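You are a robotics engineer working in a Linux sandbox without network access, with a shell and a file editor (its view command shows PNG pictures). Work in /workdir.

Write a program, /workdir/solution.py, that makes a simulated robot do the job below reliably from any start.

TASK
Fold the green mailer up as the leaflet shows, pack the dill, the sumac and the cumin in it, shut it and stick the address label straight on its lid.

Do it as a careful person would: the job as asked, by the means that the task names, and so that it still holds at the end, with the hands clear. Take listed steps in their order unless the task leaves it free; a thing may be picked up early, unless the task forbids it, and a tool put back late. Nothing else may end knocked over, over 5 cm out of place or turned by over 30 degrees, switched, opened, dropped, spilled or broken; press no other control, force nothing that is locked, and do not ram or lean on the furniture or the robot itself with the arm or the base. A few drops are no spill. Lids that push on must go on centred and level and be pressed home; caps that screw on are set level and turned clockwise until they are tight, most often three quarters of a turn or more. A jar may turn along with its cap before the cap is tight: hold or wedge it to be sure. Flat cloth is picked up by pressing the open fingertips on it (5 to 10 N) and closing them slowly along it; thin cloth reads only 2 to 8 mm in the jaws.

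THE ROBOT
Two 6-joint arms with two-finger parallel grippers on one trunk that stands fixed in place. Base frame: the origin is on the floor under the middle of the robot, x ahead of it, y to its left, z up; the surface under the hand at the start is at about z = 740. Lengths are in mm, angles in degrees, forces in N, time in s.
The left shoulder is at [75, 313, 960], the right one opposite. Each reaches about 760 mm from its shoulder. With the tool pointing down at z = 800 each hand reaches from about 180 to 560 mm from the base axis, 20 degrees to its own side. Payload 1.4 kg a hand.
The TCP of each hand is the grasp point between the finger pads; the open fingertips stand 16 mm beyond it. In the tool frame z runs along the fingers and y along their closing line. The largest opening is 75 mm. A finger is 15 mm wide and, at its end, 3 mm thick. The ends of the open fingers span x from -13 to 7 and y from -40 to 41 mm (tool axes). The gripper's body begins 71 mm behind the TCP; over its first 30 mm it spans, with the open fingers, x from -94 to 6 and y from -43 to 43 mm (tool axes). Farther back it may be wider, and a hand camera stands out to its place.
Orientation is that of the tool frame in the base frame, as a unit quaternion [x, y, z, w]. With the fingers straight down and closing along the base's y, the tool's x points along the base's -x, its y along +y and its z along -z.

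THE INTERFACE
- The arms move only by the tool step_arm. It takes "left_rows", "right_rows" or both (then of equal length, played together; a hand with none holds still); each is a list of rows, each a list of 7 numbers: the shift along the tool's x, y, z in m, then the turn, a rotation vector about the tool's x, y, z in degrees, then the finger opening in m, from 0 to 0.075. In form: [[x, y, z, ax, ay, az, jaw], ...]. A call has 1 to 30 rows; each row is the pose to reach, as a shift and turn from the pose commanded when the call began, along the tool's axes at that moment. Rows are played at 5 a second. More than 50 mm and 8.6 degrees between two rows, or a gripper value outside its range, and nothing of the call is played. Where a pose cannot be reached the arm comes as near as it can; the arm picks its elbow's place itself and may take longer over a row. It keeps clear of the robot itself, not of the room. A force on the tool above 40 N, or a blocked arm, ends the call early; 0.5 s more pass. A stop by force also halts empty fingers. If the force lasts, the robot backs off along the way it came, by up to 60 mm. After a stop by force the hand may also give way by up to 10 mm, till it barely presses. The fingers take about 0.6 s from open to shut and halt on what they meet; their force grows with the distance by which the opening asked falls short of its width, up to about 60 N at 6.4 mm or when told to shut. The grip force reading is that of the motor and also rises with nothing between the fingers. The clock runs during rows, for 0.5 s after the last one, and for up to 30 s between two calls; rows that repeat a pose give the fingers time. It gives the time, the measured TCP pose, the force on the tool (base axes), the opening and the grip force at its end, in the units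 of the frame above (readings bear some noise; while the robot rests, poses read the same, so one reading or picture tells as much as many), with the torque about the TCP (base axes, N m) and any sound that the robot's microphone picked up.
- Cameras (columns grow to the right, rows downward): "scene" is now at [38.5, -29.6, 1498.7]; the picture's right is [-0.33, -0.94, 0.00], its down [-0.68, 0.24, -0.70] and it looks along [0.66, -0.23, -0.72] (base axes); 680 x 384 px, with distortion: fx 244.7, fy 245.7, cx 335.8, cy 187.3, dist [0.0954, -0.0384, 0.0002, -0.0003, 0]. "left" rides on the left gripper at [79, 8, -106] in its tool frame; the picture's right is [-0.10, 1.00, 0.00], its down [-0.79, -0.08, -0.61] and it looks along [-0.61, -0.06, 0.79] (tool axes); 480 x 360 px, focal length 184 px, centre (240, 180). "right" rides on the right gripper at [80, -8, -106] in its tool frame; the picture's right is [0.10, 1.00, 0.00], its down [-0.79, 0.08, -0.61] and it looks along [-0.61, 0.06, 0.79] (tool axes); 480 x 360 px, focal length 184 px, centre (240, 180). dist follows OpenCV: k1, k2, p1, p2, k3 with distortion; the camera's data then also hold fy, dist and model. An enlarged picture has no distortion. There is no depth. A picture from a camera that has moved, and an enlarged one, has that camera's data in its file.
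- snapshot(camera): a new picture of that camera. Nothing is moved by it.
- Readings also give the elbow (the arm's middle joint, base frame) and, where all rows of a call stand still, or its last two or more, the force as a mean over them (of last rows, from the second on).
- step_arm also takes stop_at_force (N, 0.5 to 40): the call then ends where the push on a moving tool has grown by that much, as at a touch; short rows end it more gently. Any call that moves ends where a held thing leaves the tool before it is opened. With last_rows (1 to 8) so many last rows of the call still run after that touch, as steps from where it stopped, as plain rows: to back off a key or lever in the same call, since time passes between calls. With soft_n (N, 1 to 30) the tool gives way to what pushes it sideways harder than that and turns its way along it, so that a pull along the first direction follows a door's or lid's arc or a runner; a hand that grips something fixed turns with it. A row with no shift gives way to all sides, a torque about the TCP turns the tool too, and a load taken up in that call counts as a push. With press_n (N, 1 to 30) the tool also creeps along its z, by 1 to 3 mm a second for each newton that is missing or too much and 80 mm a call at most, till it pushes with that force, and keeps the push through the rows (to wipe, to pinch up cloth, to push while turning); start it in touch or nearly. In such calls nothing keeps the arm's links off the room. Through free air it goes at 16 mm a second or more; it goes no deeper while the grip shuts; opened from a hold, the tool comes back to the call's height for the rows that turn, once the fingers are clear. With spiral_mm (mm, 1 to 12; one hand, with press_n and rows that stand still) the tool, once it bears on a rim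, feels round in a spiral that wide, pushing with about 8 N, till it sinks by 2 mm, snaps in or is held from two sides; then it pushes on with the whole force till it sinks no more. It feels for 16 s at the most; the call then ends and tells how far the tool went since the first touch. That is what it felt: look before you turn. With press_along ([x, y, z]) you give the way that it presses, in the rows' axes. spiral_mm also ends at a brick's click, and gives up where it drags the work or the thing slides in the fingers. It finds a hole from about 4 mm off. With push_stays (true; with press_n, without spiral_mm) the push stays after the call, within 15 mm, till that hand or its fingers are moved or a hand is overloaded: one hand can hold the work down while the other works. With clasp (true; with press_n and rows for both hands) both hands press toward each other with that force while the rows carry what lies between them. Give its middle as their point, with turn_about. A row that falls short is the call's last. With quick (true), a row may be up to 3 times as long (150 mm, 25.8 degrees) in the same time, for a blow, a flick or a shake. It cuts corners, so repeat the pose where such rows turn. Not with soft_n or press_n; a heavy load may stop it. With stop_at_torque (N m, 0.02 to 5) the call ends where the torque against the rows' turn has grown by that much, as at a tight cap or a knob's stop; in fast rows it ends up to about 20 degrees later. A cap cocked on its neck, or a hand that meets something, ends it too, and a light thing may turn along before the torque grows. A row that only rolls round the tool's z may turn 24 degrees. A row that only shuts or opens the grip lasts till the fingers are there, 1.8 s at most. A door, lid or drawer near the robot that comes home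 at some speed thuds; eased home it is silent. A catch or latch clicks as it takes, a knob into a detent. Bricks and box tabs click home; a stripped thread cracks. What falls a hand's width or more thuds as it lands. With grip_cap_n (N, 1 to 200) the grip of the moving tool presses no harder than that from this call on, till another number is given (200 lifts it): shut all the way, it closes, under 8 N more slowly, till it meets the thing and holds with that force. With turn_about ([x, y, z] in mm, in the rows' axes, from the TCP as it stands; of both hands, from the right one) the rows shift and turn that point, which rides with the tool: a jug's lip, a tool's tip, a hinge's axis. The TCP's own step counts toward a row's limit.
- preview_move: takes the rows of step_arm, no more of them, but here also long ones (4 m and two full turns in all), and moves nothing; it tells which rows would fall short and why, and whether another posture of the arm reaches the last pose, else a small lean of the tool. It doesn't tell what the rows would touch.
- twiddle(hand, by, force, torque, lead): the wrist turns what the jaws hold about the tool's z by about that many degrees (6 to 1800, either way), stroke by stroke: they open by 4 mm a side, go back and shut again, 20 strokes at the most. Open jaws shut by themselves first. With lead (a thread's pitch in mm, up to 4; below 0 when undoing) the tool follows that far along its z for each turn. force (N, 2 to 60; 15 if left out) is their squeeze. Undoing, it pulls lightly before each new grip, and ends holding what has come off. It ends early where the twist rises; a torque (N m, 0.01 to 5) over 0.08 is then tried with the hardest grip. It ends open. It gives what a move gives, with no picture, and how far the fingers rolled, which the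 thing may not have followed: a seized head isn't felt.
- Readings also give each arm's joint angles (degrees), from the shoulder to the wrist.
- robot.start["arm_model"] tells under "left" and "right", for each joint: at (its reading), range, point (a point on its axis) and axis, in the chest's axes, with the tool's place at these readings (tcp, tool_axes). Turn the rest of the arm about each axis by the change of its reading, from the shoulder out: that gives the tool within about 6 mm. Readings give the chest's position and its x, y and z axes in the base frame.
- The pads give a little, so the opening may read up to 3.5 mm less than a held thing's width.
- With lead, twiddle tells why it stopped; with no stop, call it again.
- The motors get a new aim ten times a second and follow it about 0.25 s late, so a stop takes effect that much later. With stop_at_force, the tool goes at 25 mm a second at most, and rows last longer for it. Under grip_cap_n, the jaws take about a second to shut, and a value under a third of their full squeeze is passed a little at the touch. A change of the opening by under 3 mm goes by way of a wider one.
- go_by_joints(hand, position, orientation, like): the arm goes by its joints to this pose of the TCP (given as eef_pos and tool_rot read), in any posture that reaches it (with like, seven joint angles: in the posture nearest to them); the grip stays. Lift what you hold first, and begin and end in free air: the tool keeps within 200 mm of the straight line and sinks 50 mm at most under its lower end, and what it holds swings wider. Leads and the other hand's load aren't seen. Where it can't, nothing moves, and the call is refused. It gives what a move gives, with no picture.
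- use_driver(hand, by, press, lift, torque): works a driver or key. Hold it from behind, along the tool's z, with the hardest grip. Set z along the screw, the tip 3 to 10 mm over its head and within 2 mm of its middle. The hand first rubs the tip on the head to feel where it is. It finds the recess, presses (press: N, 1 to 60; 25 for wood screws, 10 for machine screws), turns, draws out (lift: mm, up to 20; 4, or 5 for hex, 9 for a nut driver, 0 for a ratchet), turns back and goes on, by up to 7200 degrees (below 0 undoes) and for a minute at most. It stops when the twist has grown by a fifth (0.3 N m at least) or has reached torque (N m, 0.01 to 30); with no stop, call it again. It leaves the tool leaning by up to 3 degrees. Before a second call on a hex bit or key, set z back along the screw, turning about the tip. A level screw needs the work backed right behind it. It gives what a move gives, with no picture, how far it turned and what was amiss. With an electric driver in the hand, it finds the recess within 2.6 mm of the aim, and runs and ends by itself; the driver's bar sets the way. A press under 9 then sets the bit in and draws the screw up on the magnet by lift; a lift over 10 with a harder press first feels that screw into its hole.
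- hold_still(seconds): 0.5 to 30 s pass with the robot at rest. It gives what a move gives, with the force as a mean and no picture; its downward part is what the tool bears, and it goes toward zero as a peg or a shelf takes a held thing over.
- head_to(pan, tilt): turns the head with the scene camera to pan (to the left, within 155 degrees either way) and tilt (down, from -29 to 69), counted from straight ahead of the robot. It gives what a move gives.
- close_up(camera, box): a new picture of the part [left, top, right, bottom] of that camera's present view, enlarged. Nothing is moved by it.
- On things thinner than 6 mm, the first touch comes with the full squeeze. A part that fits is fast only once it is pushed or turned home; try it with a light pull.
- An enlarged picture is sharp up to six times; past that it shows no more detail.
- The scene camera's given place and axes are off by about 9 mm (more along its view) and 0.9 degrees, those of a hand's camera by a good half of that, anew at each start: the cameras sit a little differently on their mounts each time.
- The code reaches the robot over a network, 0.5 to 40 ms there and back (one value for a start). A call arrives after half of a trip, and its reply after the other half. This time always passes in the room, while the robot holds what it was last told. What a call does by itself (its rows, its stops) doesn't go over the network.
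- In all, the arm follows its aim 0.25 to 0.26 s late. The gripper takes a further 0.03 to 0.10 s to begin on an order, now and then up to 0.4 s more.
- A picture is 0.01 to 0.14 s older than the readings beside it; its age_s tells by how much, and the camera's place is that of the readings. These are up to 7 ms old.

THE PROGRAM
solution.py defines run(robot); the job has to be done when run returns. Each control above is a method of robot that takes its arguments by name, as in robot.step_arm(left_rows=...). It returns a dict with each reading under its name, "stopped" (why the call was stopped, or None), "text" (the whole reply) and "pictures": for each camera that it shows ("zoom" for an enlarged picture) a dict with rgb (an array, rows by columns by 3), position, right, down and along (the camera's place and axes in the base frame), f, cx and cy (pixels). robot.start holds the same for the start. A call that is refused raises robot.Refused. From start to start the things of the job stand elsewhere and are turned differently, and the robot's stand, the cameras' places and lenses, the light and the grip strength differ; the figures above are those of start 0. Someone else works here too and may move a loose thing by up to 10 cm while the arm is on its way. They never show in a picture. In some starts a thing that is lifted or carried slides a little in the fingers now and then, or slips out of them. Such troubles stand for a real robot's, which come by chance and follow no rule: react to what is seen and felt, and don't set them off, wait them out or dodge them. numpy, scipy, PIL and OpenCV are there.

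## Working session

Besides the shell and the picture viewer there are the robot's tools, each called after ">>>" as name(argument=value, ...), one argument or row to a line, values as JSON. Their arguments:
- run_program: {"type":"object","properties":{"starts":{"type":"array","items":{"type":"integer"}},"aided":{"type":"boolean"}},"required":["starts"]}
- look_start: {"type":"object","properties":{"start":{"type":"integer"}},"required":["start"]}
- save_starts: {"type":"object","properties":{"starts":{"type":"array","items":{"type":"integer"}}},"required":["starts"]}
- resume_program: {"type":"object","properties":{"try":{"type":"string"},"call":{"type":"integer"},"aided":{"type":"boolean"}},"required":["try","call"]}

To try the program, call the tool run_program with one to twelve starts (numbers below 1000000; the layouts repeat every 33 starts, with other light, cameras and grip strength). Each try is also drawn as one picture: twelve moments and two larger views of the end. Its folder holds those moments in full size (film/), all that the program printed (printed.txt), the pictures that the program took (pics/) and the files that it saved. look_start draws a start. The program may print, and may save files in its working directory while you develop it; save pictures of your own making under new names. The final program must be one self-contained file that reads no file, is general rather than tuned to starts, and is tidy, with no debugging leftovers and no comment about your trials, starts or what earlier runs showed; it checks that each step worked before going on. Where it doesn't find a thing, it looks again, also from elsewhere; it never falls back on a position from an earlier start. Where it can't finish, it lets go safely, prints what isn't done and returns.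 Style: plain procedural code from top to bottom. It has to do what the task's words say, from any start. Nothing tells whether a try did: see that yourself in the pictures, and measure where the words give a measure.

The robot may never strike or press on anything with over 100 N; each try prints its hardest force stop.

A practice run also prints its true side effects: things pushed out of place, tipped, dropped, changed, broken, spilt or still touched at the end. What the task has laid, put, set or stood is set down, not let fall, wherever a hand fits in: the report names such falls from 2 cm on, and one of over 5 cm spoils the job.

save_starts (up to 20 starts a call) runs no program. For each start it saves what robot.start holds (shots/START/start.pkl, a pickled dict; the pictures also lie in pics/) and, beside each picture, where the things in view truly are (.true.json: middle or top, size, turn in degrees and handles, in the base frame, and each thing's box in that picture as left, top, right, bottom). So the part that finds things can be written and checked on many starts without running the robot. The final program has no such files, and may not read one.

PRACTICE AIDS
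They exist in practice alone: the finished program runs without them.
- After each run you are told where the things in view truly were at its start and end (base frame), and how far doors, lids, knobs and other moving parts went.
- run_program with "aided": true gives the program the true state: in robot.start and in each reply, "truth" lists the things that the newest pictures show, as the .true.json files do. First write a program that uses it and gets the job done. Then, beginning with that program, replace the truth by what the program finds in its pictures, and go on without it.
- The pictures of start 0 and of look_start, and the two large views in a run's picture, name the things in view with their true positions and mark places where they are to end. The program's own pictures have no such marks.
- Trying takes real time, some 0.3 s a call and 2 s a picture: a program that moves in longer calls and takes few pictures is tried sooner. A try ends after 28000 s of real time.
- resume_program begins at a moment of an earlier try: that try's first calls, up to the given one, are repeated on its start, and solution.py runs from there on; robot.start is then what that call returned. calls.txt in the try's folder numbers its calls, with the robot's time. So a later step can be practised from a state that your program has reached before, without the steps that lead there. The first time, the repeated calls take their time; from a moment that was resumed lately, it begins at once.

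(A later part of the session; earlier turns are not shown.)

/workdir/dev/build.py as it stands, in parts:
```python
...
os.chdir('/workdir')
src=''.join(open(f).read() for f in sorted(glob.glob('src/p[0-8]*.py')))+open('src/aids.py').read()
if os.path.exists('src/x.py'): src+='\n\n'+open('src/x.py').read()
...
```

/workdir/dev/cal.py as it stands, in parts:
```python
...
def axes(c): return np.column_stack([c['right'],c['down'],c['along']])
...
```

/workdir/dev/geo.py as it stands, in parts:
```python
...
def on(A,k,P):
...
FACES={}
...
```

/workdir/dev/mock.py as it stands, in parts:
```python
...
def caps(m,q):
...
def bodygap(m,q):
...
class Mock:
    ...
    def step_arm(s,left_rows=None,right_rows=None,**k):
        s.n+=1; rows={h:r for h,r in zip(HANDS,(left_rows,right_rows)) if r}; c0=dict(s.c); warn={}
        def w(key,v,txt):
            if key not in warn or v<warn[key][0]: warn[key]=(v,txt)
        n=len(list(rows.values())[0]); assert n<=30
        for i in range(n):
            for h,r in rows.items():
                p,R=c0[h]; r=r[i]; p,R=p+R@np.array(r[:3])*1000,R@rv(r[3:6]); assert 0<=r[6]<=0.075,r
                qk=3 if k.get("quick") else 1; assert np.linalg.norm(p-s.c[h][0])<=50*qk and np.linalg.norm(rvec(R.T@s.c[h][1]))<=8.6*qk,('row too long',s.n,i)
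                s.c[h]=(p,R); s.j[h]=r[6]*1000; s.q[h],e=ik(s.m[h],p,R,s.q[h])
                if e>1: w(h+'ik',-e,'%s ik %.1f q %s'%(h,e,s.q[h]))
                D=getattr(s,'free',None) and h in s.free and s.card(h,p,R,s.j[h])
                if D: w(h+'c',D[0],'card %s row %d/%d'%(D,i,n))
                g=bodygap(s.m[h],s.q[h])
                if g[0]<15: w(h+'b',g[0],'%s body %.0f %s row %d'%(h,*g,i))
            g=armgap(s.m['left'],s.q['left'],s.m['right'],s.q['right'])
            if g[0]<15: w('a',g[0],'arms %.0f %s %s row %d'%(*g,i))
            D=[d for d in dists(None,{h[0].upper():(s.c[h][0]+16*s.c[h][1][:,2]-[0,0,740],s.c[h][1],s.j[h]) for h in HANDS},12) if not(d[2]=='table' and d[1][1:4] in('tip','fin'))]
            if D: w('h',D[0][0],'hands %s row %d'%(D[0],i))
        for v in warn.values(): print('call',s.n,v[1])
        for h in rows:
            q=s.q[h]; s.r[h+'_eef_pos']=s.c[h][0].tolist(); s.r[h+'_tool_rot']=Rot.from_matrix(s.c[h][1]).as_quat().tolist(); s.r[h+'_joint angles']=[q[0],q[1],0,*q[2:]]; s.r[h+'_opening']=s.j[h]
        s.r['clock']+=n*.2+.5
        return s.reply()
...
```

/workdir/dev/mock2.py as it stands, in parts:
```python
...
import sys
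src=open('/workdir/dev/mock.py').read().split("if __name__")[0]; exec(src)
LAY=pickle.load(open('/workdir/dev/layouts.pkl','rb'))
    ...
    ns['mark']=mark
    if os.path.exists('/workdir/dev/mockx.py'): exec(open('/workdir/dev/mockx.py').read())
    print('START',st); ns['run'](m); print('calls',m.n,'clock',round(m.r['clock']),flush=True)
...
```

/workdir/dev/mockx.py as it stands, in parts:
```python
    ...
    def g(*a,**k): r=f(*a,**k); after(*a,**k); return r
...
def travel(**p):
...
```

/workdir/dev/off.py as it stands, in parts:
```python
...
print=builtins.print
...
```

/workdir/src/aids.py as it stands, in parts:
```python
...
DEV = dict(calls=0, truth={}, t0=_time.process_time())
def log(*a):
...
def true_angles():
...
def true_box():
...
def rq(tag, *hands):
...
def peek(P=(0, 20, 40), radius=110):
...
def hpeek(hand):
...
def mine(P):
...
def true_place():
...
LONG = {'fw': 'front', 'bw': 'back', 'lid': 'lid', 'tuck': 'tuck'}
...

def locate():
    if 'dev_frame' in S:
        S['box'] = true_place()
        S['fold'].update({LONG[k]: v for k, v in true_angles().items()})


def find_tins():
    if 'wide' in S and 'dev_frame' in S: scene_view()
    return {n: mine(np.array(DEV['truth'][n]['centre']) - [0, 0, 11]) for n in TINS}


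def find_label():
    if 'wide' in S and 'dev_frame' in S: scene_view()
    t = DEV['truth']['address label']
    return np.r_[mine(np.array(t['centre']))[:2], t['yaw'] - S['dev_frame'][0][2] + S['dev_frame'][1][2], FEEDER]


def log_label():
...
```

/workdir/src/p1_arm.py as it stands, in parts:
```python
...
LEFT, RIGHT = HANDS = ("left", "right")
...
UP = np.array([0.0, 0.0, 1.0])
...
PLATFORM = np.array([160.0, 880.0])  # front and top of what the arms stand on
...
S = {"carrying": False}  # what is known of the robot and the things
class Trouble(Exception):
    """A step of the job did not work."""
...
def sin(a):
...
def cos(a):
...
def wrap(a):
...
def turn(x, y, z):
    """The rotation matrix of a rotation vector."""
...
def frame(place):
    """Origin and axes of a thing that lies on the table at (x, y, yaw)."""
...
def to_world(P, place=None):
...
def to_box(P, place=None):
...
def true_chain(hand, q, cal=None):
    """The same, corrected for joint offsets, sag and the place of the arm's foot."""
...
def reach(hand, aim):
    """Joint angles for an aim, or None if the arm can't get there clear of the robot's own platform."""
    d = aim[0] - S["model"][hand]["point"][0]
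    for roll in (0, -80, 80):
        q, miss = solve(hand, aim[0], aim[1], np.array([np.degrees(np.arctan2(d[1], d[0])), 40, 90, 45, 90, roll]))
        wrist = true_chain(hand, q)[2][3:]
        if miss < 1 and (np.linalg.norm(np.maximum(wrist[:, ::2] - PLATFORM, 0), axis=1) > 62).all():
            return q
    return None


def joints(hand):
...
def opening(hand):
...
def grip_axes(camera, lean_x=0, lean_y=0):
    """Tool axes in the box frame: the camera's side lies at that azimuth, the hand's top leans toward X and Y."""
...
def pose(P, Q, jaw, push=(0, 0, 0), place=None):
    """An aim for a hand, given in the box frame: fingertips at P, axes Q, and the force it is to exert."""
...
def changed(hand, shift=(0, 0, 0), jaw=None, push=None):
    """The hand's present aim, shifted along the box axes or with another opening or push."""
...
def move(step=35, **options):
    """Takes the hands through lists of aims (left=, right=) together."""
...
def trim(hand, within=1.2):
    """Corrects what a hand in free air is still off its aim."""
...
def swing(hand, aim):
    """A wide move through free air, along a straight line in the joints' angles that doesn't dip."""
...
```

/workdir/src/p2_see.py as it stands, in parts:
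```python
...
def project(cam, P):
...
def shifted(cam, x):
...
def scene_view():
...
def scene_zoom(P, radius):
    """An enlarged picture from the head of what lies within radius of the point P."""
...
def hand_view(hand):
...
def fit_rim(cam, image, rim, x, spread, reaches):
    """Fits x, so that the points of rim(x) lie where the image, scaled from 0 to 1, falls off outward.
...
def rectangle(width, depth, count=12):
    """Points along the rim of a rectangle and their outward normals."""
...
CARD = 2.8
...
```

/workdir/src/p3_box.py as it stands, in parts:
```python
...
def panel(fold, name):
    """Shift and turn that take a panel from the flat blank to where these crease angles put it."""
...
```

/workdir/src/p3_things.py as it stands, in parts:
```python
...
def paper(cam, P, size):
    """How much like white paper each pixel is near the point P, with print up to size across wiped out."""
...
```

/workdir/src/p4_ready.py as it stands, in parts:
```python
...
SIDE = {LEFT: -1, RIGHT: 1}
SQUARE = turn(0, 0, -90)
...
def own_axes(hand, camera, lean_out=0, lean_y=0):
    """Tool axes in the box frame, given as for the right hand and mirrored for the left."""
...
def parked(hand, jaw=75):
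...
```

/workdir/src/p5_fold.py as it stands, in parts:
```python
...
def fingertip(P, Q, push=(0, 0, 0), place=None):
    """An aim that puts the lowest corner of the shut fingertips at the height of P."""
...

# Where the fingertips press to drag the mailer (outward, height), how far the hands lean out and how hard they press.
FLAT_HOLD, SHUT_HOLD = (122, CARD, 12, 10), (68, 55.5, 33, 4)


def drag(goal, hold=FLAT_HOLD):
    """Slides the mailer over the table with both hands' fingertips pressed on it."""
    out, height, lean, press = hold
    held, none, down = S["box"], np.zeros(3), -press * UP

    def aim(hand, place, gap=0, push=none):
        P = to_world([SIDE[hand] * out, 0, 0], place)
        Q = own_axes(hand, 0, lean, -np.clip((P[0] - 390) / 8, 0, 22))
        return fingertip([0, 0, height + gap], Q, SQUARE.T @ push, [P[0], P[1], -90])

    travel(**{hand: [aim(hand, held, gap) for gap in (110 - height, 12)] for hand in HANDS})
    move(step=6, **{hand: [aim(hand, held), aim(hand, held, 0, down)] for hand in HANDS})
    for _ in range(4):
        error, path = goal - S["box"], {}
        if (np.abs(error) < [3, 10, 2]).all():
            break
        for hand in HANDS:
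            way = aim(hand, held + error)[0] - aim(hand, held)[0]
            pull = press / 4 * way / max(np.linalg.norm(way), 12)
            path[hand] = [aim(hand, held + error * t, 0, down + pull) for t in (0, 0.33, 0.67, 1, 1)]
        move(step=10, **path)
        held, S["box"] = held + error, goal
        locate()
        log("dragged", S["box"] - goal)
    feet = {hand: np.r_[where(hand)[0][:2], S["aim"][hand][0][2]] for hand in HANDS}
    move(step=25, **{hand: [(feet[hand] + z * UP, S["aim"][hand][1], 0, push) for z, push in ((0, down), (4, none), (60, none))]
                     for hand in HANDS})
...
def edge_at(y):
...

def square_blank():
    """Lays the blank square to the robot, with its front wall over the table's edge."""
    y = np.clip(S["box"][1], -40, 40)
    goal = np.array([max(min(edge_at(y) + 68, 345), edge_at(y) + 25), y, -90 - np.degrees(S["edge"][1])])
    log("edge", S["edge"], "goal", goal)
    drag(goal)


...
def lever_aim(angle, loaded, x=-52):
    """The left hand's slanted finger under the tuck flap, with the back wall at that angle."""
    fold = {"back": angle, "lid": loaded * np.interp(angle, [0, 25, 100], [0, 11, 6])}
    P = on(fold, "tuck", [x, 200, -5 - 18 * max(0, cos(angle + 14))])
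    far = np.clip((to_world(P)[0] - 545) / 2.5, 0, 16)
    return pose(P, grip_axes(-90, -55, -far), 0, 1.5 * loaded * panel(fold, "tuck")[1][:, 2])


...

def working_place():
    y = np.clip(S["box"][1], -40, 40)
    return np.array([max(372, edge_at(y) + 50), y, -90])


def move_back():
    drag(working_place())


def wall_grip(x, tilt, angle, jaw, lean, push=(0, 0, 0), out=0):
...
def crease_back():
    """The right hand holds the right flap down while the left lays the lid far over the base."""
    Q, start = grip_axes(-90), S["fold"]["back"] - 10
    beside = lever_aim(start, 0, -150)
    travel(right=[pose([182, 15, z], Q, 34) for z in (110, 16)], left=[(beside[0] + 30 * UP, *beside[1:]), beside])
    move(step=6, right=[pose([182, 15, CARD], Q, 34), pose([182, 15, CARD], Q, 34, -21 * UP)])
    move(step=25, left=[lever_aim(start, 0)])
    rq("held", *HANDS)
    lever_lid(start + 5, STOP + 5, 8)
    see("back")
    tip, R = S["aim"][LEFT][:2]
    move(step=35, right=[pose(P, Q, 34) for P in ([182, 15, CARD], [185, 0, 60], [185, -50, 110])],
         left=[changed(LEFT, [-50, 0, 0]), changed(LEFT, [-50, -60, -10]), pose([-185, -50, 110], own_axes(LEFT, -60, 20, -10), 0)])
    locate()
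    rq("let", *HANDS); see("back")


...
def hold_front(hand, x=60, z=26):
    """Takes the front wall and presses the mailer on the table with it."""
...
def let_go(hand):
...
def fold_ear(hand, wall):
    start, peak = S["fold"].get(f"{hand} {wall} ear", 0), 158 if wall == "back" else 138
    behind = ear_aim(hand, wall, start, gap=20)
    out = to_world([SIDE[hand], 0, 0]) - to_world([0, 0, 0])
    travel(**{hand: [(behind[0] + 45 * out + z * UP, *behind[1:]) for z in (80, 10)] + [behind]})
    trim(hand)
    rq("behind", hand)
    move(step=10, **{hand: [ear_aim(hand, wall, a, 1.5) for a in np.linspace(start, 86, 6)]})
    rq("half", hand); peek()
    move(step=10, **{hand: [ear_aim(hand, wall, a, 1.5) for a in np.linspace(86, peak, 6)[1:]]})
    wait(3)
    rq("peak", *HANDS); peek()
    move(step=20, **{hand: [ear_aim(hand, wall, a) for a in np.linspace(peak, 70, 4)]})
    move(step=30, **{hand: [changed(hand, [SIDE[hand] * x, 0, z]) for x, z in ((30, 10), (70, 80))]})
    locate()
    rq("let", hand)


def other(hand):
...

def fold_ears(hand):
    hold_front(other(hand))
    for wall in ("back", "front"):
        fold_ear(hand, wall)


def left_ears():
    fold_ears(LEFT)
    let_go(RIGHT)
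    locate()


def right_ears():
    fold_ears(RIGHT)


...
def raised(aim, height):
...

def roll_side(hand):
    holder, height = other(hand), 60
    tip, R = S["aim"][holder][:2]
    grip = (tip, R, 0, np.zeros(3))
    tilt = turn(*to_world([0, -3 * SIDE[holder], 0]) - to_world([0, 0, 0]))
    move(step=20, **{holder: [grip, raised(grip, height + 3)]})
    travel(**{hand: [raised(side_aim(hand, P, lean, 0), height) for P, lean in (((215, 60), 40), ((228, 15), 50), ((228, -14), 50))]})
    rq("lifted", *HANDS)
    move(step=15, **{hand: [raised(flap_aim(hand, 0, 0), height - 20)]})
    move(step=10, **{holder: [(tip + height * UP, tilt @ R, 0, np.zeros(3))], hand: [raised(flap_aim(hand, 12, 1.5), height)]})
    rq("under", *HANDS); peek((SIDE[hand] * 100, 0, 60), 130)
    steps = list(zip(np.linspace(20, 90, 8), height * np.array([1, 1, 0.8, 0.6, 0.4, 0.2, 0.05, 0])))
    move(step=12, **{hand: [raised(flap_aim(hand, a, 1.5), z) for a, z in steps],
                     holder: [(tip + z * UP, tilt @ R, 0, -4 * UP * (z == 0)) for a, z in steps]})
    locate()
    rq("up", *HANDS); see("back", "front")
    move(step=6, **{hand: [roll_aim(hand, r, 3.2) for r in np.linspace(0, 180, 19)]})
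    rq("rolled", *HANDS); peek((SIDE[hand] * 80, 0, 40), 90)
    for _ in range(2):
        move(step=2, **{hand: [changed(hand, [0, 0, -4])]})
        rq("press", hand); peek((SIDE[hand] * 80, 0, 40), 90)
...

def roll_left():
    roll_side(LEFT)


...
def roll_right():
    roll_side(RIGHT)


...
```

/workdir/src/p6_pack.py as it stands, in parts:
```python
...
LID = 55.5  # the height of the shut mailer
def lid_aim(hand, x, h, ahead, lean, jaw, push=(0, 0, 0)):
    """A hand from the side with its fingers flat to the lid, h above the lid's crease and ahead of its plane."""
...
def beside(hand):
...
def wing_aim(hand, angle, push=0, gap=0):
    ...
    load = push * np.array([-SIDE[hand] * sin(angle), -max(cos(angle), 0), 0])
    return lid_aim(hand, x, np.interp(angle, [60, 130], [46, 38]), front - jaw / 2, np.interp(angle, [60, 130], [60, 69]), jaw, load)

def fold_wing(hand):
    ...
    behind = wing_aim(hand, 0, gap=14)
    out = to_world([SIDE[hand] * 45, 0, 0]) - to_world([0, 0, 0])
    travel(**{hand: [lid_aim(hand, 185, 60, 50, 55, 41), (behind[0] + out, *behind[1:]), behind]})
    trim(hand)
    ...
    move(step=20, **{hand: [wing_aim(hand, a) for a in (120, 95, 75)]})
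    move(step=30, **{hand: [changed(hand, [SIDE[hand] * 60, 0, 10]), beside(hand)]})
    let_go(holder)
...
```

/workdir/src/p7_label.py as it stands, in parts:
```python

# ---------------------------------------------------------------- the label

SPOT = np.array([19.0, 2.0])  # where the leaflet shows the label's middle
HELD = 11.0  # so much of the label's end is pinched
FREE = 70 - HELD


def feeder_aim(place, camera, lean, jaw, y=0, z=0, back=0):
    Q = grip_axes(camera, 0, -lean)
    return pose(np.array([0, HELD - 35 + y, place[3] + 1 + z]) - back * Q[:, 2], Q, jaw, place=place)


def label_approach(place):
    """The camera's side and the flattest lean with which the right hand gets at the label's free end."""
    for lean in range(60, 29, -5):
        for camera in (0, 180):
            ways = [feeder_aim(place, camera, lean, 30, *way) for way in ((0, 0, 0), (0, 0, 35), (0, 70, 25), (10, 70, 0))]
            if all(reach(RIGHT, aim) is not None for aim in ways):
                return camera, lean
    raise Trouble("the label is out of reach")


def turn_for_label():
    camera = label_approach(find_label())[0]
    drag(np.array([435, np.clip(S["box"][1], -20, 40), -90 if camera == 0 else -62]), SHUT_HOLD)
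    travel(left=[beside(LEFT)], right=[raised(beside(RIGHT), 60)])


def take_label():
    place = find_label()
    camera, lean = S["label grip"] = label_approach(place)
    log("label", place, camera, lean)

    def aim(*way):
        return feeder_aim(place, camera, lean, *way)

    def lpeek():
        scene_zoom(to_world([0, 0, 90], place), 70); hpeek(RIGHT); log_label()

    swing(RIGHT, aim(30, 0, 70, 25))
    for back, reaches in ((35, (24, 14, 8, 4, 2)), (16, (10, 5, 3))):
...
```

```bash
cd /workdir && python3 - <<'E'
import re
p='src/p5_fold.py'; s=open(p).read()
s=s.replace('''# Where the fingertips press to drag the mailer (outward, height), how far the hands lean out and how hard they press.
FLAT_HOLD, SHUT_HOLD = (122, CARD, 12, 10), (68, 55.5, 33, 4)


def drag(goal, hold=FLAT_HOLD):
    """Slides the mailer over the table with both hands' fingertips pressed on it."""
    out, height, lean, press = hold
    held, none, down = S["box"], np.zeros(3), -press * UP

    def aim(hand, place, gap=0, push=none):
        P = to_world([SIDE[hand] * out, 0, 0], place)
        Q = own_axes(hand, 0, lean, -np.clip((P[0] - 390) / 8, 0, 22))
        return fingertip([0, 0, height + gap], Q, SQUARE.T @ push, [P[0], P[1], -90])

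    travel(**{hand: [aim(hand, held, gap) for gap in (110 - height, 12)] for hand in HANDS})
''','''def drag(goal):
    """Slides the mailer over the table with both hands' fingertips pressed on its side flaps."""
    held, none, down = S["box"], np.zeros(3), -10 * UP

    def aim(hand, place, gap=0, push=none):
        P = to_world([SIDE[hand] * 122, 0, 0], place)
        Q = own_axes(hand, 0, 12, -np.clip((P[0] - 390) / 8, 0, 22))
        return fingertip([0, 0, CARD + gap], Q, SQUARE.T @ push, [P[0], P[1], -90])

    travel(**{hand: [aim(hand, held, gap) for gap in (107, 12)] for hand in HANDS})
''').replace("pull = press / 4 * way","pull = 2.5 * way")
s=s.replace('''def square_blank():
    """Lays the blank square to the robot, with its front wall over the table's edge."""
    y = np.clip(S["box"][1], -40, 40)
    goal = np.array([max(min(edge_at(y) + 68, 345), edge_at(y) + 25), y, -90 - np.degrees(S["edge"][1])])
''','''def lane(x):
    """The y at which the open mailer has most room between the board and the feeder, when its middle is at x."""
    tins, label = find_tins(), find_label()
    along = tins["cumin"] - tins["dill"]
    board = to_world(rectangle(260, 120, 30)[0], [*tins["sumac"][:2], np.degrees(np.arctan2(along[1], along[0]))])
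    feeder = to_world(rectangle(120, 122, 30)[0] + [0, 47, 0], label)
    most = (board[:, 1] - np.interp(np.abs(board[:, 0] - x - 10), [60, 75, 230, 240], [215, 140, 140, 0])).min()
    least = (feeder[:, 1] + np.interp(np.abs(feeder[:, 0] - x), [90, 130, 260], [290, 220, 140])).max()
    return min(most, max(least, 20), 100)


def square_blank():
    """Lays the blank square to the robot, with its front wall over the table's edge."""
    x = max(min(edge_at(0) + 68, 345), edge_at(0) + 25)
    y = lane(x)
    goal = np.array([x + edge_at(y) - edge_at(0), y, -90 - np.degrees(S["edge"][1])])
''')
s=s.replace('''def working_place():
    y = np.clip(S["box"][1], -40, 40)
    return np.array([max(372, edge_at(y) + 50), y, -90])


def move_back():
    drag(working_place())
''','''def move_back():
    x = max(372, edge_at(S["box"][1]) + 50)
    drag(np.array([x, lane(x), -90]))
''')
open(p,'w').write(s)

open('src/p7_label.py','w').write('''

# ---------------------------------------------------------------- the label

SPOT = np.array([19.0, 2.0])  # where the leaflet shows the label's middle
FREE = 61.0  # so much of the label stands out of the pinch


def feeder_aim(place, camera, lean, jaw, y=0, z=0, back=0):
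    """The right hand at the label's free end, with its pads aimed at the feeder's lip."""
    Q = grip_axes(camera, 0, -lean)
    return pose(np.array([0, y - 14, place[3] + z]) - (8 + back) * Q[:, 2], Q, jaw, place=place)


def label_approach(place):
    """The camera's side and the flattest lean with which the right hand gets at the label's free end."""
    for camera, lean in [(0, 60), (0, 55), (0, 50), (180, 60), (180, 55), (180, 50), (0, 45), (180, 45), (0, 40), (180, 40)]:
        ways = [feeder_aim(place, camera, lean, 30, *way) for way in ((0, 0, 0), (0, 0, 35), (0, 60, 25), (10, 60, 0))]
        if all(reach(RIGHT, aim) is not None for aim in ways):
            return camera, lean
    raise Trouble("the label is out of reach")


def turn_for_label():
    """Where the hand has to take the label with its wrist turned over, it needs the mailer turned toward it."""
    if label_approach(find_label())[0] == 0:
        return
    Q = own_axes(RIGHT, 0, 30, -20)
    for _ in range(4):
        short = -70 - S["box"][2]
        if short < 5:
            return
        start, end = (fingertip([70, y - 54, 22], Q) for y in (-12, 120 * sin(short)))
        travel(right=[raised(start, 80), start])
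        move(step=8, right=[end, end])
        travel(right=[changed(RIGHT, d) for d in ([0, -15, 0], [0, -15, 70], [110, -15, 80])])
        locate()
        log("turned", S["box"])
    raise Trouble("the mailer would not turn")


def take_label():
    place = find_label()
    camera, lean = S["label grip"] = label_approach(place)
    wide = 14 + 42 * cos(lean)
    log("label", place, camera, lean)

    def aim(*way):
        return feeder_aim(place, camera, lean, *way)

    def lpeek():
        scene_zoom(to_world([0, 0, 90], place), 70); hpeek(RIGHT); log_label()

    swing(RIGHT, aim(wide, 0, 60, 25))
    for back, reaches in ((35, (24, 14, 8, 4, 2)), (18, (10, 5, 3))):
        move(step=15, right=[aim(wide, 0, 0, back)] * 2)
        cam = hand_view(RIGHT)[0]
        place, agree = fit_rim(cam, paper(cam, to_world(place[3] * UP, place), 3), label_rim, place, [8, 8, 4, 8], reaches)
        log("seen", place, agree)
    move(step=6, right=[aim(wide, 0, 0, 14), aim(wide)])
    trim(RIGHT)
    lpeek()
    move(right=[aim(jaw) for jaw in (20, 12, 6, 0, 0, 0)])
    rq("pinched", RIGHT); lpeek()
    move(step=5, right=[aim(0, 6, 14), aim(0, 15, 40), aim(0, 10, 60)])
    rq("peeled", RIGHT); lpeek()


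def laying_aim(grip, slope, gap=0, jaw=0, out=0):
    """The right hand holding the label so that its far end is on its spot and it rises at that slope."""
    camera, lean, (x, y, yaw) = grip
    Q = turn(0, 0, yaw)
    return pose([SPOT[0] + x, SPOT[1] + 35 + y, LID + gap] + Q @ [0, -FREE * cos(slope) - out, FREE * sin(slope)], Q @ grip_axes(camera, 0, -lean), jaw)


def presser(hand, x, y, gap=0, push=0):
    return fingertip([x, y, LID + gap], own_axes(hand, 0, 48, 0), -push * UP)


def lay_label():
    camera = S["label grip"][0]
    locate()
    lean = next(lean for lean in range(60, 29, -5) if all(reach(RIGHT, laying_aim((camera, lean, np.zeros(3)), 10, gap)) is not None for gap in (0, 70)))
    grip, slope = (camera, lean, np.zeros(3)), 90 - lean
    log("lean", lean)

    def lpeek():
        peek((19, 0, 70), 70); hpeek(RIGHT); log_label()

    swing(RIGHT, laying_aim(grip, slope, 50))
    move(step=12, right=[laying_aim(grip, slope, 18)])
    trim(RIGHT)
    lpeek(); collect("held label")
    grip = camera, lean, grip[2] - held_label_error(slope, 18)
    log("grip", grip)
    move(step=4, right=[laying_aim(grip, slope, 10)])
    trim(RIGHT)
    lpeek()
    move(step=4, right=[laying_aim(grip, a) for a in np.linspace(slope, 7, 3)])
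    rq("laid", RIGHT); lpeek()
    x, y = SPOT
    travel(left=[presser(LEFT, x - 90, 20, 50), presser(LEFT, x, y + 18, 14)])
    move(step=5, left=[presser(LEFT, x, y + 18), presser(LEFT, x, y + 18, 0, 6)])
    rq("pinned", *HANDS); lpeek()
    move(right=[laying_aim(grip, 7, 3, 7)] * 3)
    move(step=4, right=[laying_aim(grip, 7, 3, 7, 25)])
    rq("drawn", *HANDS); lpeek()
    move(step=15, left=[presser(LEFT, x, y + 18), presser(LEFT, x - 50, y + 18, 30)])
    travel(right=[pose([x, -55, LID + z], grip_axes(camera, 0, -slant), 7) for x, z, slant in ((80, 25, lean - 10), (170, 60, 30))])
    swing(RIGHT, presser(RIGHT, 130, 0, 50))
    locate()
    move(step=10, right=[presser(RIGHT, 74, 0, 12), presser(RIGHT, 74, 0), presser(RIGHT, 74, 0, 0, 10)])
    for dx in (0, -17, 17):
        for end in (-31, 31):
            ways = ((0, 10, 0), (0, 0, 0), (0, 0, 4), (end, 0, 4), (end, 10, 0))
            move(step=10, left=[presser(LEFT, x + dx, y + dy, gap, push) for dy, gap, push in ways])
    travel(left=[presser(LEFT, -60, 0, 50), parked(LEFT)], right=[presser(RIGHT, 74, 0), presser(RIGHT, 110, 0, 50), parked(RIGHT)])
    locate()
    lpeek(); log(true_angles()); collect("done")


STEPS = [wake_up, survey, calibrate_arms, square_blank, raise_lid, move_back, raise_front, crease_front, crease_back,
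         left_ears, right_ears, hold_ears, roll_left, change_hands, roll_right, free_box,
         pack, fold_tuck, right_wing, left_wing, lower_lid, shut,
         turn_for_label, take_label, lay_label]
''')

p='src/aids.py'; s=open(p).read()
s=s.replace('''def locate():
    if 'dev_frame' in S:
''','''def collect(tag, before=None):
    data = dict(tag=tag, call=DEV['calls'], before=before, box=S['box'], fold=dict(S['fold']), truth=dict(DEV['truth']), fresh=DEV['fresh'],
                q={h: joints(h) for h in HANDS}, jaw={h: opening(h) for h in HANDS}, aim=dict(S['aim']))
    pickle.dump(data, open('c_%03d.pkl' % DEV['calls'], 'wb'))


def held_label_error(slope, gap):
    t = DEV['truth']['address label']
    c = to_box(mine(np.array(t['centre'])))
    return np.clip([c[0] - SPOT[0], c[1] + 35 * cos(t['tilt']) - SPOT[1] - 35, wrap(t['yaw'] - true_box()[2])], -15, 15)


def locate():
    if 'dev_frame' in S:
        import sys
        before = S['box'], dict(S['fold'])
        scene_view()
        S['box'] = true_place()
        S['fold'].update({LONG[k]: v for k, v in true_angles().items()})
        P = np.vstack([on(S['fold'], n, [p]) for n, p in (('tuck', (0, 234, 0)), ('lid', (0, 188, 0)), ('front', (0, -98, 0)), ('left inner', (-150, 0, 0)), ('right inner', (150, 0, 0)), ('base', (0, -46, 0)))])
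        cam = shifted(S['wide'], S['head']); uv = project(cam, to_world(P))
        mid = to_world((P.max(0) + P.min(0)) / 2)
        scene_zoom(mid, max(115, 1.15 * np.abs(uv[:, 1] - project(cam, mid)[1]).max() * np.linalg.norm(mid - cam['position']) / cam['f'] + 20))
        collect(sys._getframe(1).f_code.co_name, before)
''')
s=s.replace("""    if 'wide' in S and 'dev_frame' in S: scene_view()
    return {n""","""    if 'wide' in S and 'dev_frame' in S: scene_view(); collect('tins')
    return {n""").replace("""    if 'wide' in S and 'dev_frame' in S: scene_view()
    t = DEV['truth']['address label']""","""    t = DEV['truth']['address label']""")
open(p,'w').write(s)

p='dev/mockx.py'; s=open(p).read()
s+='''
ns['collect']=nop; ns['held_label_error']=lambda *a:np.zeros(3)
_tfl=ns['turn_for_label']
def locate():
    import sys
    if sys._getframe(1).f_code.co_name=='turn_for_label': Z['box']=Z['box']+[15,0,-70-Z['box'][2]]
ns['locate']=locate
import geo as _g
_HPTS={k:np.vstack([a+np.linspace(0,1,4)[:,None]*(b-a) for _,F in _g.FACES['L'+k] for a,b in zip(F,np.roll(F,1,0))]) for k in _g.HP}
def obst(h,p,R,j,q):
    lb=find_label(); out=[]
    pts=[(k,p+R[:,1]*j/2*({'p':1,'m':-1}[k[-1]] if k[:3] in('tip','fin') else 0)+V@R.T,0) for k,V in _HPTS.items()]
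    pts+=[(n,a+np.linspace(0,1,8)[:,None]*(b-a),min(r,45)) for n,a,b,r in caps(m.m[h],q)[1:5]]
    for k,P,r in pts:
        if h=='right':
            d=np.abs(ns['to_box'](P,lb)-[0,47,37])-[60,61,38]
            if 'label' in CUR[0] and k[:3]=='tip': continue
            out.append(((np.linalg.norm(np.maximum(d,0),axis=1)+np.minimum(d.max(1),0)).min()-r,k,'feeder'))
        elif CUR[0]!='pack':
            for n,c in find_tins().items():
                d=np.c_[np.linalg.norm(P[:,:2]-c[:2],axis=1)-21,P[:,2]-770]
                out.append(((np.linalg.norm(np.maximum(d,0),axis=1)+np.minimum(d.max(1),0)).min()-r,k,n))
    return min(out) if out else (99,)
m.obst=obst
CUR=['']; _names=[f.__name__ for f in ns['STEPS']]; _mark=mark
def mark(name): _mark(name); CUR[0]=(_names+[''])[_names.index(name)+1]; m.cur=CUR[0]; name=='move_back' and print('box',Z['box'].round())
ns['mark']=mark; m.cur=''
'''
open(p,'w').write(s)
p='dev/mock.py'; s=open(p).read()
s=s.replace("                g=bodygap(s.m[h],s.q[h])\n                if g[0]<15:","                o=s.obst(h,p,R,s.j[h],s.q[h])\n                if o[0]<10: w(h+'o',o[0],'OBST %.0f %s %s row %d/%d'%(*o,i,n))\n                g=bodygap(s.m[h],s.q[h])\n                if g[0]<(-8 if g[1]=='wrist' else 10):")
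s=s.replace("if g[0]<15: w('a'","if g[0]<(-15 if g[1]==g[2]=='wrist' else 5): w('a'").replace("print('call',s.n,v[1])","print('call',s.n,s.cur,v[1])")
open(p,'w').write(s)
E
python3 dev/build.py all; time python3 dev/mock2.py 7 29 2>&1 | cut -c1-150
```

```text
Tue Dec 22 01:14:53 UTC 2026
START 7
box [372.   0. -90.]
call 60 crease_back OBST 10 finm feeder row 18/19
call 61 crease_back OBST -1 finm feeder row 7/8
call 65 crease_back OBST 0 finm feeder row 0/16
call 84 right_ears OBST -20 body feeder row 17/20
call 85 right_ears OBST -2 body feeder row 0/17
call 115 change_hands arms -15 wrist wrist row 0
call 116 change_hands arms -16 wrist wrist row 0
call 118 roll_right OBST 7 body feeder row 11/12
call 119 roll_right OBST 7 body feeder row 2/3
call 129 free_box left body 7 camc row 4
call 170 right_wing OBST -9 cam feeder row 6/8
call 171 right_wing OBST -17 cam feeder row 2/6
call 172 right_wing OBST -2 cam feeder row 0/4
call 173 right_wing OBST 6 cam feeder row 0/3
call 175 right_wing OBST 10 cam feeder row 0/5
call 178 right_wing OBST 7 cam feeder row 2/3
call 179 right_wing OBST -4 cam feeder row 1/8
call 202 lower_lid card (-0.7, 'Rfinm', 'tuck') row 0/3
call 228 lay_label right body -10 yawm row 10
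call 231 lay_label right body -9 yawm row 0
call 232 lay_label right body -22 yawm row 5
call 234 lay_label right body -1 yawm row 0
call 243 lay_label card (-11.4, 'Rtipm', 'rwt') row 0/25
calls 243 clock 560
START 29
call 30 raise_lid OBST 9 finp cumin row 18/19
box [401. -13. -90.]
call 199 lower_lid card (-0.7, 'Rfinm', 'tuck') row 0/3
call 218 turn_for_label card (-10.7, 'Rtipp', 'tuck') row 0/6
call 244 lay_label card (-8.9, 'Rtipp', 'lid') row 1/25
calls 244 clock 568
real	0m46.270s
user	0m45.799s
sys	0m0.121s
```

```bash
cd /workdir && python3 - <<'E'
p='src/p5_fold.py'; s=open(p).read()
a=s.index('def lane(x):'); b=s.index('def square_blank():')
s=s[:a]+'''def note_neighbours():
    """Notes the rims of the tins' board and of the label's feeder, between which the mailer is folded."""
    tins = find_tins()
    along = tins["cumin"] - tins["dill"]
    S["board"] = to_world(rectangle(260, 120, 30)[0], [*tins["sumac"][:2], np.degrees(np.arctan2(along[1], along[0]))])
    S["feeder"] = to_world(rectangle(120, 122, 30)[0] + [0, 47, 0], find_label())


def lane(x, flap=215):
    """The y at which the mailer has room for the right hand, with its middle at x and its left flap standing out so far."""
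    board, feeder = S["board"], S["feeder"]
    most = (board[:, 1] - np.interp(np.abs(board[:, 0] - x - 10), [60, 75, 230, 240], [flap, 140, 140, 0])).min()
    least = (feeder[:, 1] + np.interp(np.abs(feeder[:, 0] - x - 30), [90, 130, 260], [290, 220, 140])).max()
    return min(most, max(least, 20), 120)


'''+s[b:]
s=s.replace('''    x = max(min(edge_at(0) + 68, 345), edge_at(0) + 25)
''','''    note_neighbours()
    x = max(min(edge_at(0) + 68, 345), edge_at(0) + 25)
''')
s=s.replace('''    out = to_world([SIDE[hand], 0, 0]) - to_world([0, 0, 0])
    travel(**{hand: [(behind[0] + 45 * out + z * UP, *behind[1:]) for z in (80, 10)] + [behind]})
''','''    out = to_world([SIDE[hand] * 12, 0, 0]) - to_world([0, 0, 0])
    travel(**{hand: [(behind[0] + out - back * behind[1][:, 2], *behind[1:]) for back in (90, 25)] + [behind]})
''')
s=s.replace('''def roll_side(hand):
    holder, height = other(hand), 60
    tip, R = S["aim"][holder][:2]
    grip = (tip, R, 0, np.zeros(3))
    tilt = turn(*to_world([0, -3 * SIDE[holder], 0]) - to_world([0, 0, 0]))
    move(step=20, **{holder: [grip, raised(grip, height + 3)]})
''','''def roll_side(hand, place):
    """The other hand lifts the mailer and takes it to place, while this one raises the side flap and rolls it in."""
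    holder, height = other(hand), 60
    grip = changed(holder, jaw=0, push=(0, 0, 0))
    tip, R = pose(to_box(grip[0]), frame(S["box"])[1].T @ grip[1], 0, place=place)[:2]
    move(step=20, **{holder: [grip, raised(grip, 20), (tip + (height + 3) * UP, R, 0, np.zeros(3))]})
    S["box"] = place
    tilt = turn(*to_world([0, -3 * SIDE[holder], 0]) - to_world([0, 0, 0]))
''')
s=s.replace("    roll_side(LEFT)\n","    roll_side(LEFT, S[\"box\"])\n").replace("    roll_side(RIGHT)\n","    x = max(395, edge_at(S[\"box\"][1]) + 55)\n    roll_side(RIGHT, np.array([x, lane(x, 140), -90]))\n")
s=s.replace('''    travel(right=[pose([182, 15, z], Q, 34) for z in (110, 16)]''','''    travel(right=[pose([176, 10, z], Q, 28) for z in (110, 16)]''').replace("pose([182, 15, CARD], Q, 34)","pose([176, 10, CARD], Q, 28)").replace("pose([182, 15, CARD], Q, 34, -21","pose([176, 10, CARD], Q, 28, -21").replace("[pose(P, Q, 34) for P in ([182, 15, CARD], [185, 0, 60]","[pose(P, Q, 28) for P in ([176, 10, CARD], [180, 0, 60]")
open(p,'w').write(s)
p='src/p6_pack.py'; s=open(p).read()
s=s.replace("np.interp(angle, [60, 130], [60, 69]), jaw, load)","np.interp(angle, [0, 60, 130], [52, 58, 69]), jaw, load)")
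s=s.replace('''    out = to_world([SIDE[hand] * 45, 0, 0]) - to_world([0, 0, 0])
    travel(**{hand: [lid_aim(hand, 185, 60, 50, 55, 41),''','''    out = to_world([SIDE[hand] * 45, 0, 12]) - to_world([0, 0, 0])
    travel(**{hand: [lid_aim(hand, 185, 70, 50, 48, 41),''')
s=s.replace("[changed(hand, [SIDE[hand] * 60, 0, 10]), beside(hand)]","[changed(hand, [SIDE[hand] * 55, 0, 30]), beside(hand)]")
open(p,'w').write(s)
p='src/p1_arm.py'; s=open(p).read()
s=s.replace('''        wrist = true_chain(hand, q)[2][3:]
        if miss < 1 and (np.linalg.norm(np.maximum(wrist[:, ::2] - PLATFORM, 0), axis=1) > 62).all():''','''        points, axes = true_chain(hand, q)[2:]
        wrist = np.vstack([points[3:], points[4] + 80 * axes[4] * np.sign((points[5] - points[4]) @ axes[4])])
        if miss < 1 and (np.linalg.norm(np.maximum(wrist[:, ::2] - PLATFORM, 0), axis=1) > [62, 62, 62, 40]).all():''')
open(p,'w').write(s)
E
python3 dev/build.py all; (python3 dev/mock2.py 7 8 30 3 6 19 22 > /tmp/a.txt 2>&1 &  python3 dev/mock2.py 12 10 9 13 18 24 2 > /tmp/b.txt 2>&1; wait); cat /tmp/a.txt /tmp/b.txt | grep -v -E "wrist wrist|turn_for_label card|lay_label card|lower_lid card" | cut -c1-150
```

```text
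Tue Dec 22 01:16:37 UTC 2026
START 7
box [372.   0. -90.]
call 61 crease_back OBST 1 finm feeder row 7/8
call 65 crease_back OBST 2 finm feeder row 0/16
call 84 right_ears OBST -9 body feeder row 17/19
call 85 right_ears OBST -2 body feeder row 0/17
call 118 roll_right OBST 3 body feeder row 11/12
call 119 roll_right OBST 6 body feeder row 0/3
call 171 right_wing OBST 7 cam feeder row 2/6
call 226 lay_label right body 8 yawm row 7
call 230 lay_label right body -19 yawm row 6
call 232 lay_label right body -6 yawm row 0
calls 241 clock 558
START 8
calls 31 clock 71
UNREACH left [-147.2  175.    89.2] [ -5.7  77.4  25.5  86.   40.3 -23.2] 15.3
TROUBLE a pose is out of the left arm's reach
START 30
call 32 raise_lid OBST 4 body dill row 18/19
call 34 raise_lid OBST 7 body dill row 0/4
box [372.  24. -90.]
call 93 right_ears OBST 2 cam feeder row 1/5
call 118 roll_right OBST -7 body feeder row 11/12
call 119 roll_right OBST -3 body feeder row 1/3
call 120 roll_right OBST 8 body feeder row 0/4
call 156 fold_tuck OBST 4 cam dill row 4/5
call 157 fold_tuck OBST 4 cam dill row 0/4
call 158 fold_tuck OBST 5 cam dill row 0/13
call 160 fold_tuck OBST 8 cam dill row 0/4
call 161 fold_tuck OBST 6 cam dill row 3/5
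call 162 fold_tuck OBST 6 cam dill row 0/4
call 163 fold_tuck OBST 6 cam dill row 1/3
call 164 fold_tuck OBST 6 cam dill row 0/7
call 165 fold_tuck OBST 1 cam dill row 7/8
call 166 fold_tuck OBST 1 cam dill row 0/10
call 189 left_wing OBST 9 cam dill row 2/3
call 190 left_wing OBST 4 cam dill row 1/3
call 221 take_label right body 9 camc row 3
call 222 take_label right body 2 camc row 1
call 223 take_label right body 2 camc row 1
call 224 take_label right body 3 camc row 0
call 225 take_label right body 8 camc row 0
calls 245 clock 574
UNREACH left [-200.   103.5  144.1] [ -7.9  68.4  34.3  86.   35.8 -13.6] 10.1
START 3
call 32 raise_lid right body 9 bodyc row 17
call 33 raise_lid right body 10 bodyc row 3
call 35 raise_lid right body 8 bodyc row 4
box [372. 115. -90.]
calls 51 clock 124
UNREACH right [ 40.  -38.3  24. ] [ 50.1  85.3  15.   86.   71.5 -40.4] 21.7
TROUBLE a pose is out of the right arm's reach
START 6
box [372.  48. -90.]
call 118 roll_right OBST -6 body feeder row 11/12
call 119 roll_right OBST -3 body feeder row 0/3
call 226 lay_label right body 6 yawm row 8
call 229 lay_label right body 5 yawm row 0
call 230 lay_label right body -20 yawm row 6
call 232 lay_label right body -7 yawm row 0
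calls 241 clock 560
START 19
box [372.  21. -90.]
call 118 roll_right OBST -1 body feeder row 11/12
call 119 roll_right OBST -1 body feeder row 0/3
call 120 roll_right OBST 10 body feeder row 0/4
call 226 lay_label right body 5 yawm row 9
call 229 lay_label right body 4 yawm row 0
call 230 lay_label right body -21 yawm row 6
call 232 lay_label right body -9 yawm row 0
calls 241 clock 562
START 22
box [372. -41. -90.]
call 156 fold_tuck OBST 5 cam cumin row 4/5
call 157 fold_tuck OBST 5 cam cumin row 0/4
call 158 fold_tuck OBST 1 cam cumin row 2/13
call 160 fold_tuck OBST 6 cam cumin row 0/4
call 161 fold_tuck OBST 2 cam cumin row 3/5
call 162 fold_tuck OBST 1 cam cumin row 2/4
call 163 fold_tuck OBST 1 cam cumin row 1/3
call 164 fold_tuck OBST 1 cam cumin row 0/7
call 165 fold_tuck OBST -1 cam cumin row 3/8
call 166 fold_tuck OBST 4 cam cumin row 0/10
call 190 left_wing OBST 7 cam cumin row 0/3
call 220 take_label right body 7 yawm row 3
call 221 take_label right body 7 yawm row 0
call 226 lay_label right body 5 yawm row 9
call 229 lay_label right body 4 yawm row 0
call 230 lay_label right body -21 yawm row 6
call 232 lay_label right body -9 yawm row 0
calls 241 clock 559
UNREACH left [-145.5  162.4   87.5] [ -7.4  77.5  23.8  86.   43.4 -31.6] 36.8
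TROUBLE a pose is out of the left arm's reach
UNREACH right [454.7 -96.   99.4] [ -31.9  -25.2  173.   -10.4   73.3 -107.4] 1.8
UNREACH right [455.9 -87.3  90.6] [ -30.5  -17.8  173.   -18.    74.3 -106.3] 2.8
START 12
calls 29 clock 69
UNREACH left [-143.2  149.5   85.8] [ -9.1  73.   31.9  86.   46.6 -39.5] 32.1
TROUBLE a pose is out of the left arm's reach
START 10
calls 29 clock 69
UNREACH left [-145.   162.2   87.5] [ -8.1  70.9  37.6  86.   43.6 -32.7] 8.1
UNREACH left [-146.7  174.8   89.2] [ -9.1  79.9  20.   86.   41.2 -28.3] 46.0
TROUBLE a pose is out of the left arm's reach
START 9
box [402.  -1. -90.]
call 228 lay_label right body -9 yawm row 6
call 230 lay_label right body -1 yawm row 0
calls 239 clock 557
START 13
box [411.  20. -90.]
calls 243 clock 570
START 18
box [378. -25. -90.]
call 154 fold_tuck OBST 2 cam dill row 4/5
call 155 fold_tuck OBST 2 cam dill row 0/4
call 156 fold_tuck OBST 5 cam dill row 0/13
call 158 fold_tuck OBST 10 cam dill row 0/4
call 159 fold_tuck OBST 8 cam dill row 3/5
call 160 fold_tuck OBST 8 cam dill row 0/4
call 161 fold_tuck OBST 8 cam dill row 0/3
call 162 fold_tuck OBST 8 cam dill row 0/7
call 163 fold_tuck OBST 5 cam dill row 7/8
call 164 fold_tuck OBST 5 cam dill row 0/10
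call 188 left_wing OBST 7 cam dill row 2/3
calls 243 clock 570
START 24
box [372  20 -90]
call 222 take_label right body 8 camc row 3
call 223 take_label right body 4 camc row 1
call 224 take_label right body 4 camc row 0
call 225 take_label right body 7 camc row 0
calls 246 clock 575
START 2
calls 29 clock 68
UNREACH left [-145.5  162.4   87.5] [ -7.4  77.5  23.8  86.   43.4 -31.6] 36.8
TROUBLE a pose is out of the left arm's reach
```

```bash
cd /workdir && python3 - <<'E'
p='src/p5_fold.py'; s=open(p).read()
a=s.index('def lane(x, flap'); b=s.index('def square_blank():')
s=s[:a]+'''def lane(x, left, right):
    """The y for the mailer's middle at x that leaves it so much room to the board and, if it can, to the feeder."""
    board, feeder = S["board"], S["feeder"]
    most = (board[:, 1] - np.interp(np.abs(board[:, 0] - x - 10), [60, 75, 230, 240], [left, 140, 140, 0])).min()
    least = (feeder[:, 1] + np.interp(np.abs(feeder[:, 0] - x - 15), [85, right / 2, 260], [right, 150, 140])).max()
    return min(most, max(least, 15), 110)


'''+s[b:]
s=s.replace("    y = lane(x)\n","    y = lane(x, 215, 222)\n").replace("drag(np.array([x, lane(x), -90]))","drag(np.array([x, lane(x, 215, 222), -90]))").replace("lane(x, 140), -90","lane(x, 140, 295), -90")
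s=s.replace('''def fold_ears(hand):
    hold_front(other(hand))
    for wall in ("back", "front"):
        fold_ear(hand, wall)


def left_ears():
    fold_ears(LEFT)
    let_go(RIGHT)
    locate()


def right_ears():
    fold_ears(RIGHT)
''','''def carried(hand, place, lift=0, push=0):
    """The aim of the hand that holds the mailer, with the mailer at another place."""
    tip, R = S["aim"][hand][:2]
    return pose(to_box(tip) + lift * UP, frame(S["box"])[1].T @ R, 0, -push * UP, place)


def left_ears():
    hold_front(RIGHT)
    for wall in ("back", "front"):
        fold_ear(LEFT, wall)
    let_go(RIGHT)
    locate()


def right_ears():
    hold_front(LEFT)
    x = max(380, edge_at(S["box"][1]) + 50)
    place = np.array([x, lane(x, 212, 280), -90])
    move(step=12, left=[carried(LEFT, S["box"]), carried(LEFT, place), carried(LEFT, place, 0, 10)])
    S["box"] = place
    locate()
    for wall in ("back", "front"):
        fold_ear(RIGHT, wall)
''')
s=s.replace('''    holder, height = other(hand), 60
    grip = changed(holder, jaw=0, push=(0, 0, 0))
    tip, R = pose(to_box(grip[0]), frame(S["box"])[1].T @ grip[1], 0, place=place)[:2]
    move(step=20, **{holder: [grip, raised(grip, 20), (tip + (height + 3) * UP, R, 0, np.zeros(3))]})
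''','''    holder, height = other(hand), 70
    tip, R = carried(holder, place)[:2]
    move(step=20, **{holder: [carried(holder, S["box"]), carried(holder, S["box"], 20), carried(holder, place, height + 3)]})
''')
s=s.replace('''    far = np.clip((to_world(P)[0] - 545) / 2.5, 0, 16)
    return pose(P, grip_axes(-90, -55, -far), 0, 1.5 * loaded * panel(fold, "tuck")[1][:, 2])
''','''    for lean in range(0, 31, 3):
        aim = pose(P, grip_axes(-90, -55, -lean), 0, 1.5 * loaded * panel(fold, "tuck")[1][:, 2])
        q = reach(LEFT, aim)
        if q is not None and q[2] > 42 and q[3] < 83:
            break
    return aim
''')
open(p,'w').write(s)
p='src/p1_arm.py'; s=open(p).read()
s=s.replace('''        points, axes = true_chain(hand, q)[2:]
        wrist = np.vstack([points[3:], points[4] + 80 * axes[4] * np.sign((points[5] - points[4]) @ axes[4])])
        if miss < 1 and (np.linalg.norm(np.maximum(wrist[:, ::2] - PLATFORM, 0), axis=1) > [62, 62, 62, 40]).all():''','''        p, R, points, axes = true_chain(hand, q)
        motor = points[4] + 80 * axes[4] * np.sign((points[5] - points[4]) @ axes[4])
        parts = np.vstack([points[3:], motor, p + R @ [88, 0, -118]])
        if miss < 1 and (np.linalg.norm(np.maximum(parts[:, ::2] - PLATFORM, 0), axis=1) > [62, 62, 62, 42, 36]).all():''')
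open(p,'w').write(s)
p='src/p7_label.py'; s=open(p).read()
s=s.replace("reach(RIGHT, laying_aim((camera, lean, np.zeros(3)), 10, gap)) is not None for gap in (0, 70))","reach(RIGHT, laying_aim((camera, lean, np.zeros(3)), 7, gap, 7, out)) is not None for gap, out in ((0, 28), (70, 0)))")
s=s.replace("pose([x, -55, LID + z], grip_axes(camera, 0, -slant), 7) for x, z, slant in ((80, 25, lean - 10), (170, 60, 30))","pose([x, -50, LID + z], grip_axes(camera, 0, -slant), 7) for x, z, slant in ((22, 35, lean - 12), (100, 65, 22))")
open(p,'w').write(s)
p='dev/mockx.py'; s=open(p).read()
s=s.replace("elif CUR[0]!='pack':","elif CUR[0] in _names[:_names.index('pack')]:").replace("name=='move_back' and print('box',Z['box'].round())","name in('move_back','right_ears','roll_right') and print('box',Z['box'].round(),end=' ')")
open(p,'w').write(s)
E
python3 dev/build.py all; (python3 dev/mock2.py 7 8 30 3 6 29 22 > /tmp/a.txt 2>&1 &  python3 dev/mock2.py 12 10 9 13 18 24 2 > /tmp/b.txt 2>&1; wait); cat /tmp/a.txt /tmp/b.txt | sed 's/\] call/]\ncall/' | grep -v -E "wrist wrist|turn_for_label card|lay_label card|lower_lid card" | cut -c1-150
```

```text
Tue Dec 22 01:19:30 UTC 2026
START 7
box [372.   0. -90.]
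call 61 crease_back OBST 1 finm feeder row 7/8
call 65 crease_back OBST 2 finm feeder row 0/16
call 85 right_ears OBST -9 body feeder row 17/19
call 86 right_ears OBST -0 body feeder row 1/17
box [380.   3. -90.]
box [395.  75. -90.]
call 172 right_wing OBST 7 cam feeder row 2/6
calls 242 clock 561
START 8
box [372  15 -90] box [380.  42. -90.]
call 119 roll_right OBST 4 body feeder row 11/12
call 120 roll_right OBST 6 body feeder row 0/3
box [395.  75. -90.]
calls 242 clock 563
START 30
call 32 raise_lid OBST 4 body dill row 18/19
box [372  15 -90]
call 94 right_ears OBST 1 cam feeder row 0/5
box [380.  26. -90.]
call 119 roll_right OBST -0 body feeder row 11/12
call 120 roll_right OBST 6 body feeder row 0/3
box [395.  59. -90.]
calls 246 clock 577
UNREACH left [-200.   103.5  144.1] [ -7.3  67.5  36.2  86.   35.7 -12.7] 2.8
START 3
call 32 raise_lid right body 8 bodyc row 17
call 33 raise_lid right body 9 bodyc row 3
call 35 raise_lid right body 7 bodyc row 4
box [372.  47. -90.]
call 61 crease_back OBST 9 body feeder row 7/8
box [380. 105. -90.]
call 119 roll_right OBST 5 body feeder row 11/12
call 120 roll_right OBST 4 body feeder row 0/3
box [395 110 -90]
calls 155 clock 373
UNREACH left [-170.    57.2  123.4] [ -16.    48.2   74.1   86.    34.9 -116. ] 5.7
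UNREACH left [-145.    56.   109.5] [ -14.5   50.5   77.4   85.3   28.9 -116. ] 13.8
TROUBLE a pose is out of the left arm's reach
START 6
box [372  15 -90] box [380.  38. -90.]
call 119 roll_right OBST 4 body feeder row 11/12
call 120 roll_right OBST 7 body feeder row 0/3
box [395.  53. -90.]
calls 242 clock 563
START 29
call 30 raise_lid OBST 9 finp cumin row 18/19
box [401. -13. -90.] box [401. -13. -90.] box [406. -13. -90.]
calls 244 clock 569
START 22
box [372. -41. -90.] box [380. -38. -90.] box [395  15 -90]
call 221 take_label right body 7 yawm row 3
call 222 take_label right body 7 yawm row 0
calls 242 clock 562
UNREACH left [-170.    57.2  123.4] [ -14.6   46.9   76.1   84.8   34.2 -116. ] 1.7
UNREACH left [-149.    53.9  110.6] [ -14.2   50.8   78.3   86.    27.  -116. ] 17.9
TROUBLE a pose is out of the left arm's reach
UNREACH right [449.7 -96.   99.4] [ -31.9  -25.2  173.   -10.4   73.3 -107.4] 1.8
UNREACH right [450.9 -87.3  90.6] [ -30.5  -17.8  173.   -18.    74.3 -106.3] 2.8
START 12
box [372.  71. -90.]
call 59 crease_back OBST 5 body feeder row 7/8
calls 62 clock 168
UNREACH left [-200.   103.5  144.1] [-14.6  60.6  50.3  86.   37.6 -24.5] 13.3
TROUBLE a pose is out of the left arm's reach
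START 10
box [372.  50. -90.]
call 59 crease_back OBST 3 finm feeder row 7/8
call 63 crease_back OBST 4 finm feeder row 0/16
call 83 right_ears OBST 5 body feeder row 17/19
box [380 110 -90] box [395 110 -90]
calls 153 clock 370
UNREACH left [-170.    57.2  123.4] [ -16.    48.2   74.1   86.    34.9 -116. ] 5.7
UNREACH left [-145.    56.   109.5] [ -14.5   50.6   77.4   85.4   28.9 -116. ] 13.8
TROUBLE a pose is out of the left arm's reach
START 9
box [402.  -1. -90.] box [402.   2. -90.] box [407.  15. -90.]
calls 240 clock 560
START 13
box [411.  15. -90.] box [411.  15. -90.] box [416.  15. -90.]
calls 244 clock 572
START 18
box [378. -25. -90.] box [380. -22. -90.]
box [395  15 -90]
calls 244 clock 572
START 24
box [372  15 -90] box [380  15 -90]
box [395  15 -90]
calls 247 clock 578
START 2
box [372.  27. -90.]
call 59 crease_back OBST 5 body feeder row 7/8
call 63 crease_back OBST 6 body feeder row 0/16
box [380.  85. -90.] box [395. 100. -90.]
calls 164 clock 391
UNREACH left [-170.    57.2  123.4] [ -14.6   46.9   76.1   84.8   34.2 -116. ] 1.7
UNREACH left [-149.    53.9  110.6] [ -14.2   50.8   78.3   86.    27.  -116. ] 17.9
TROUBLE a pose is out of the left arm's reach
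```

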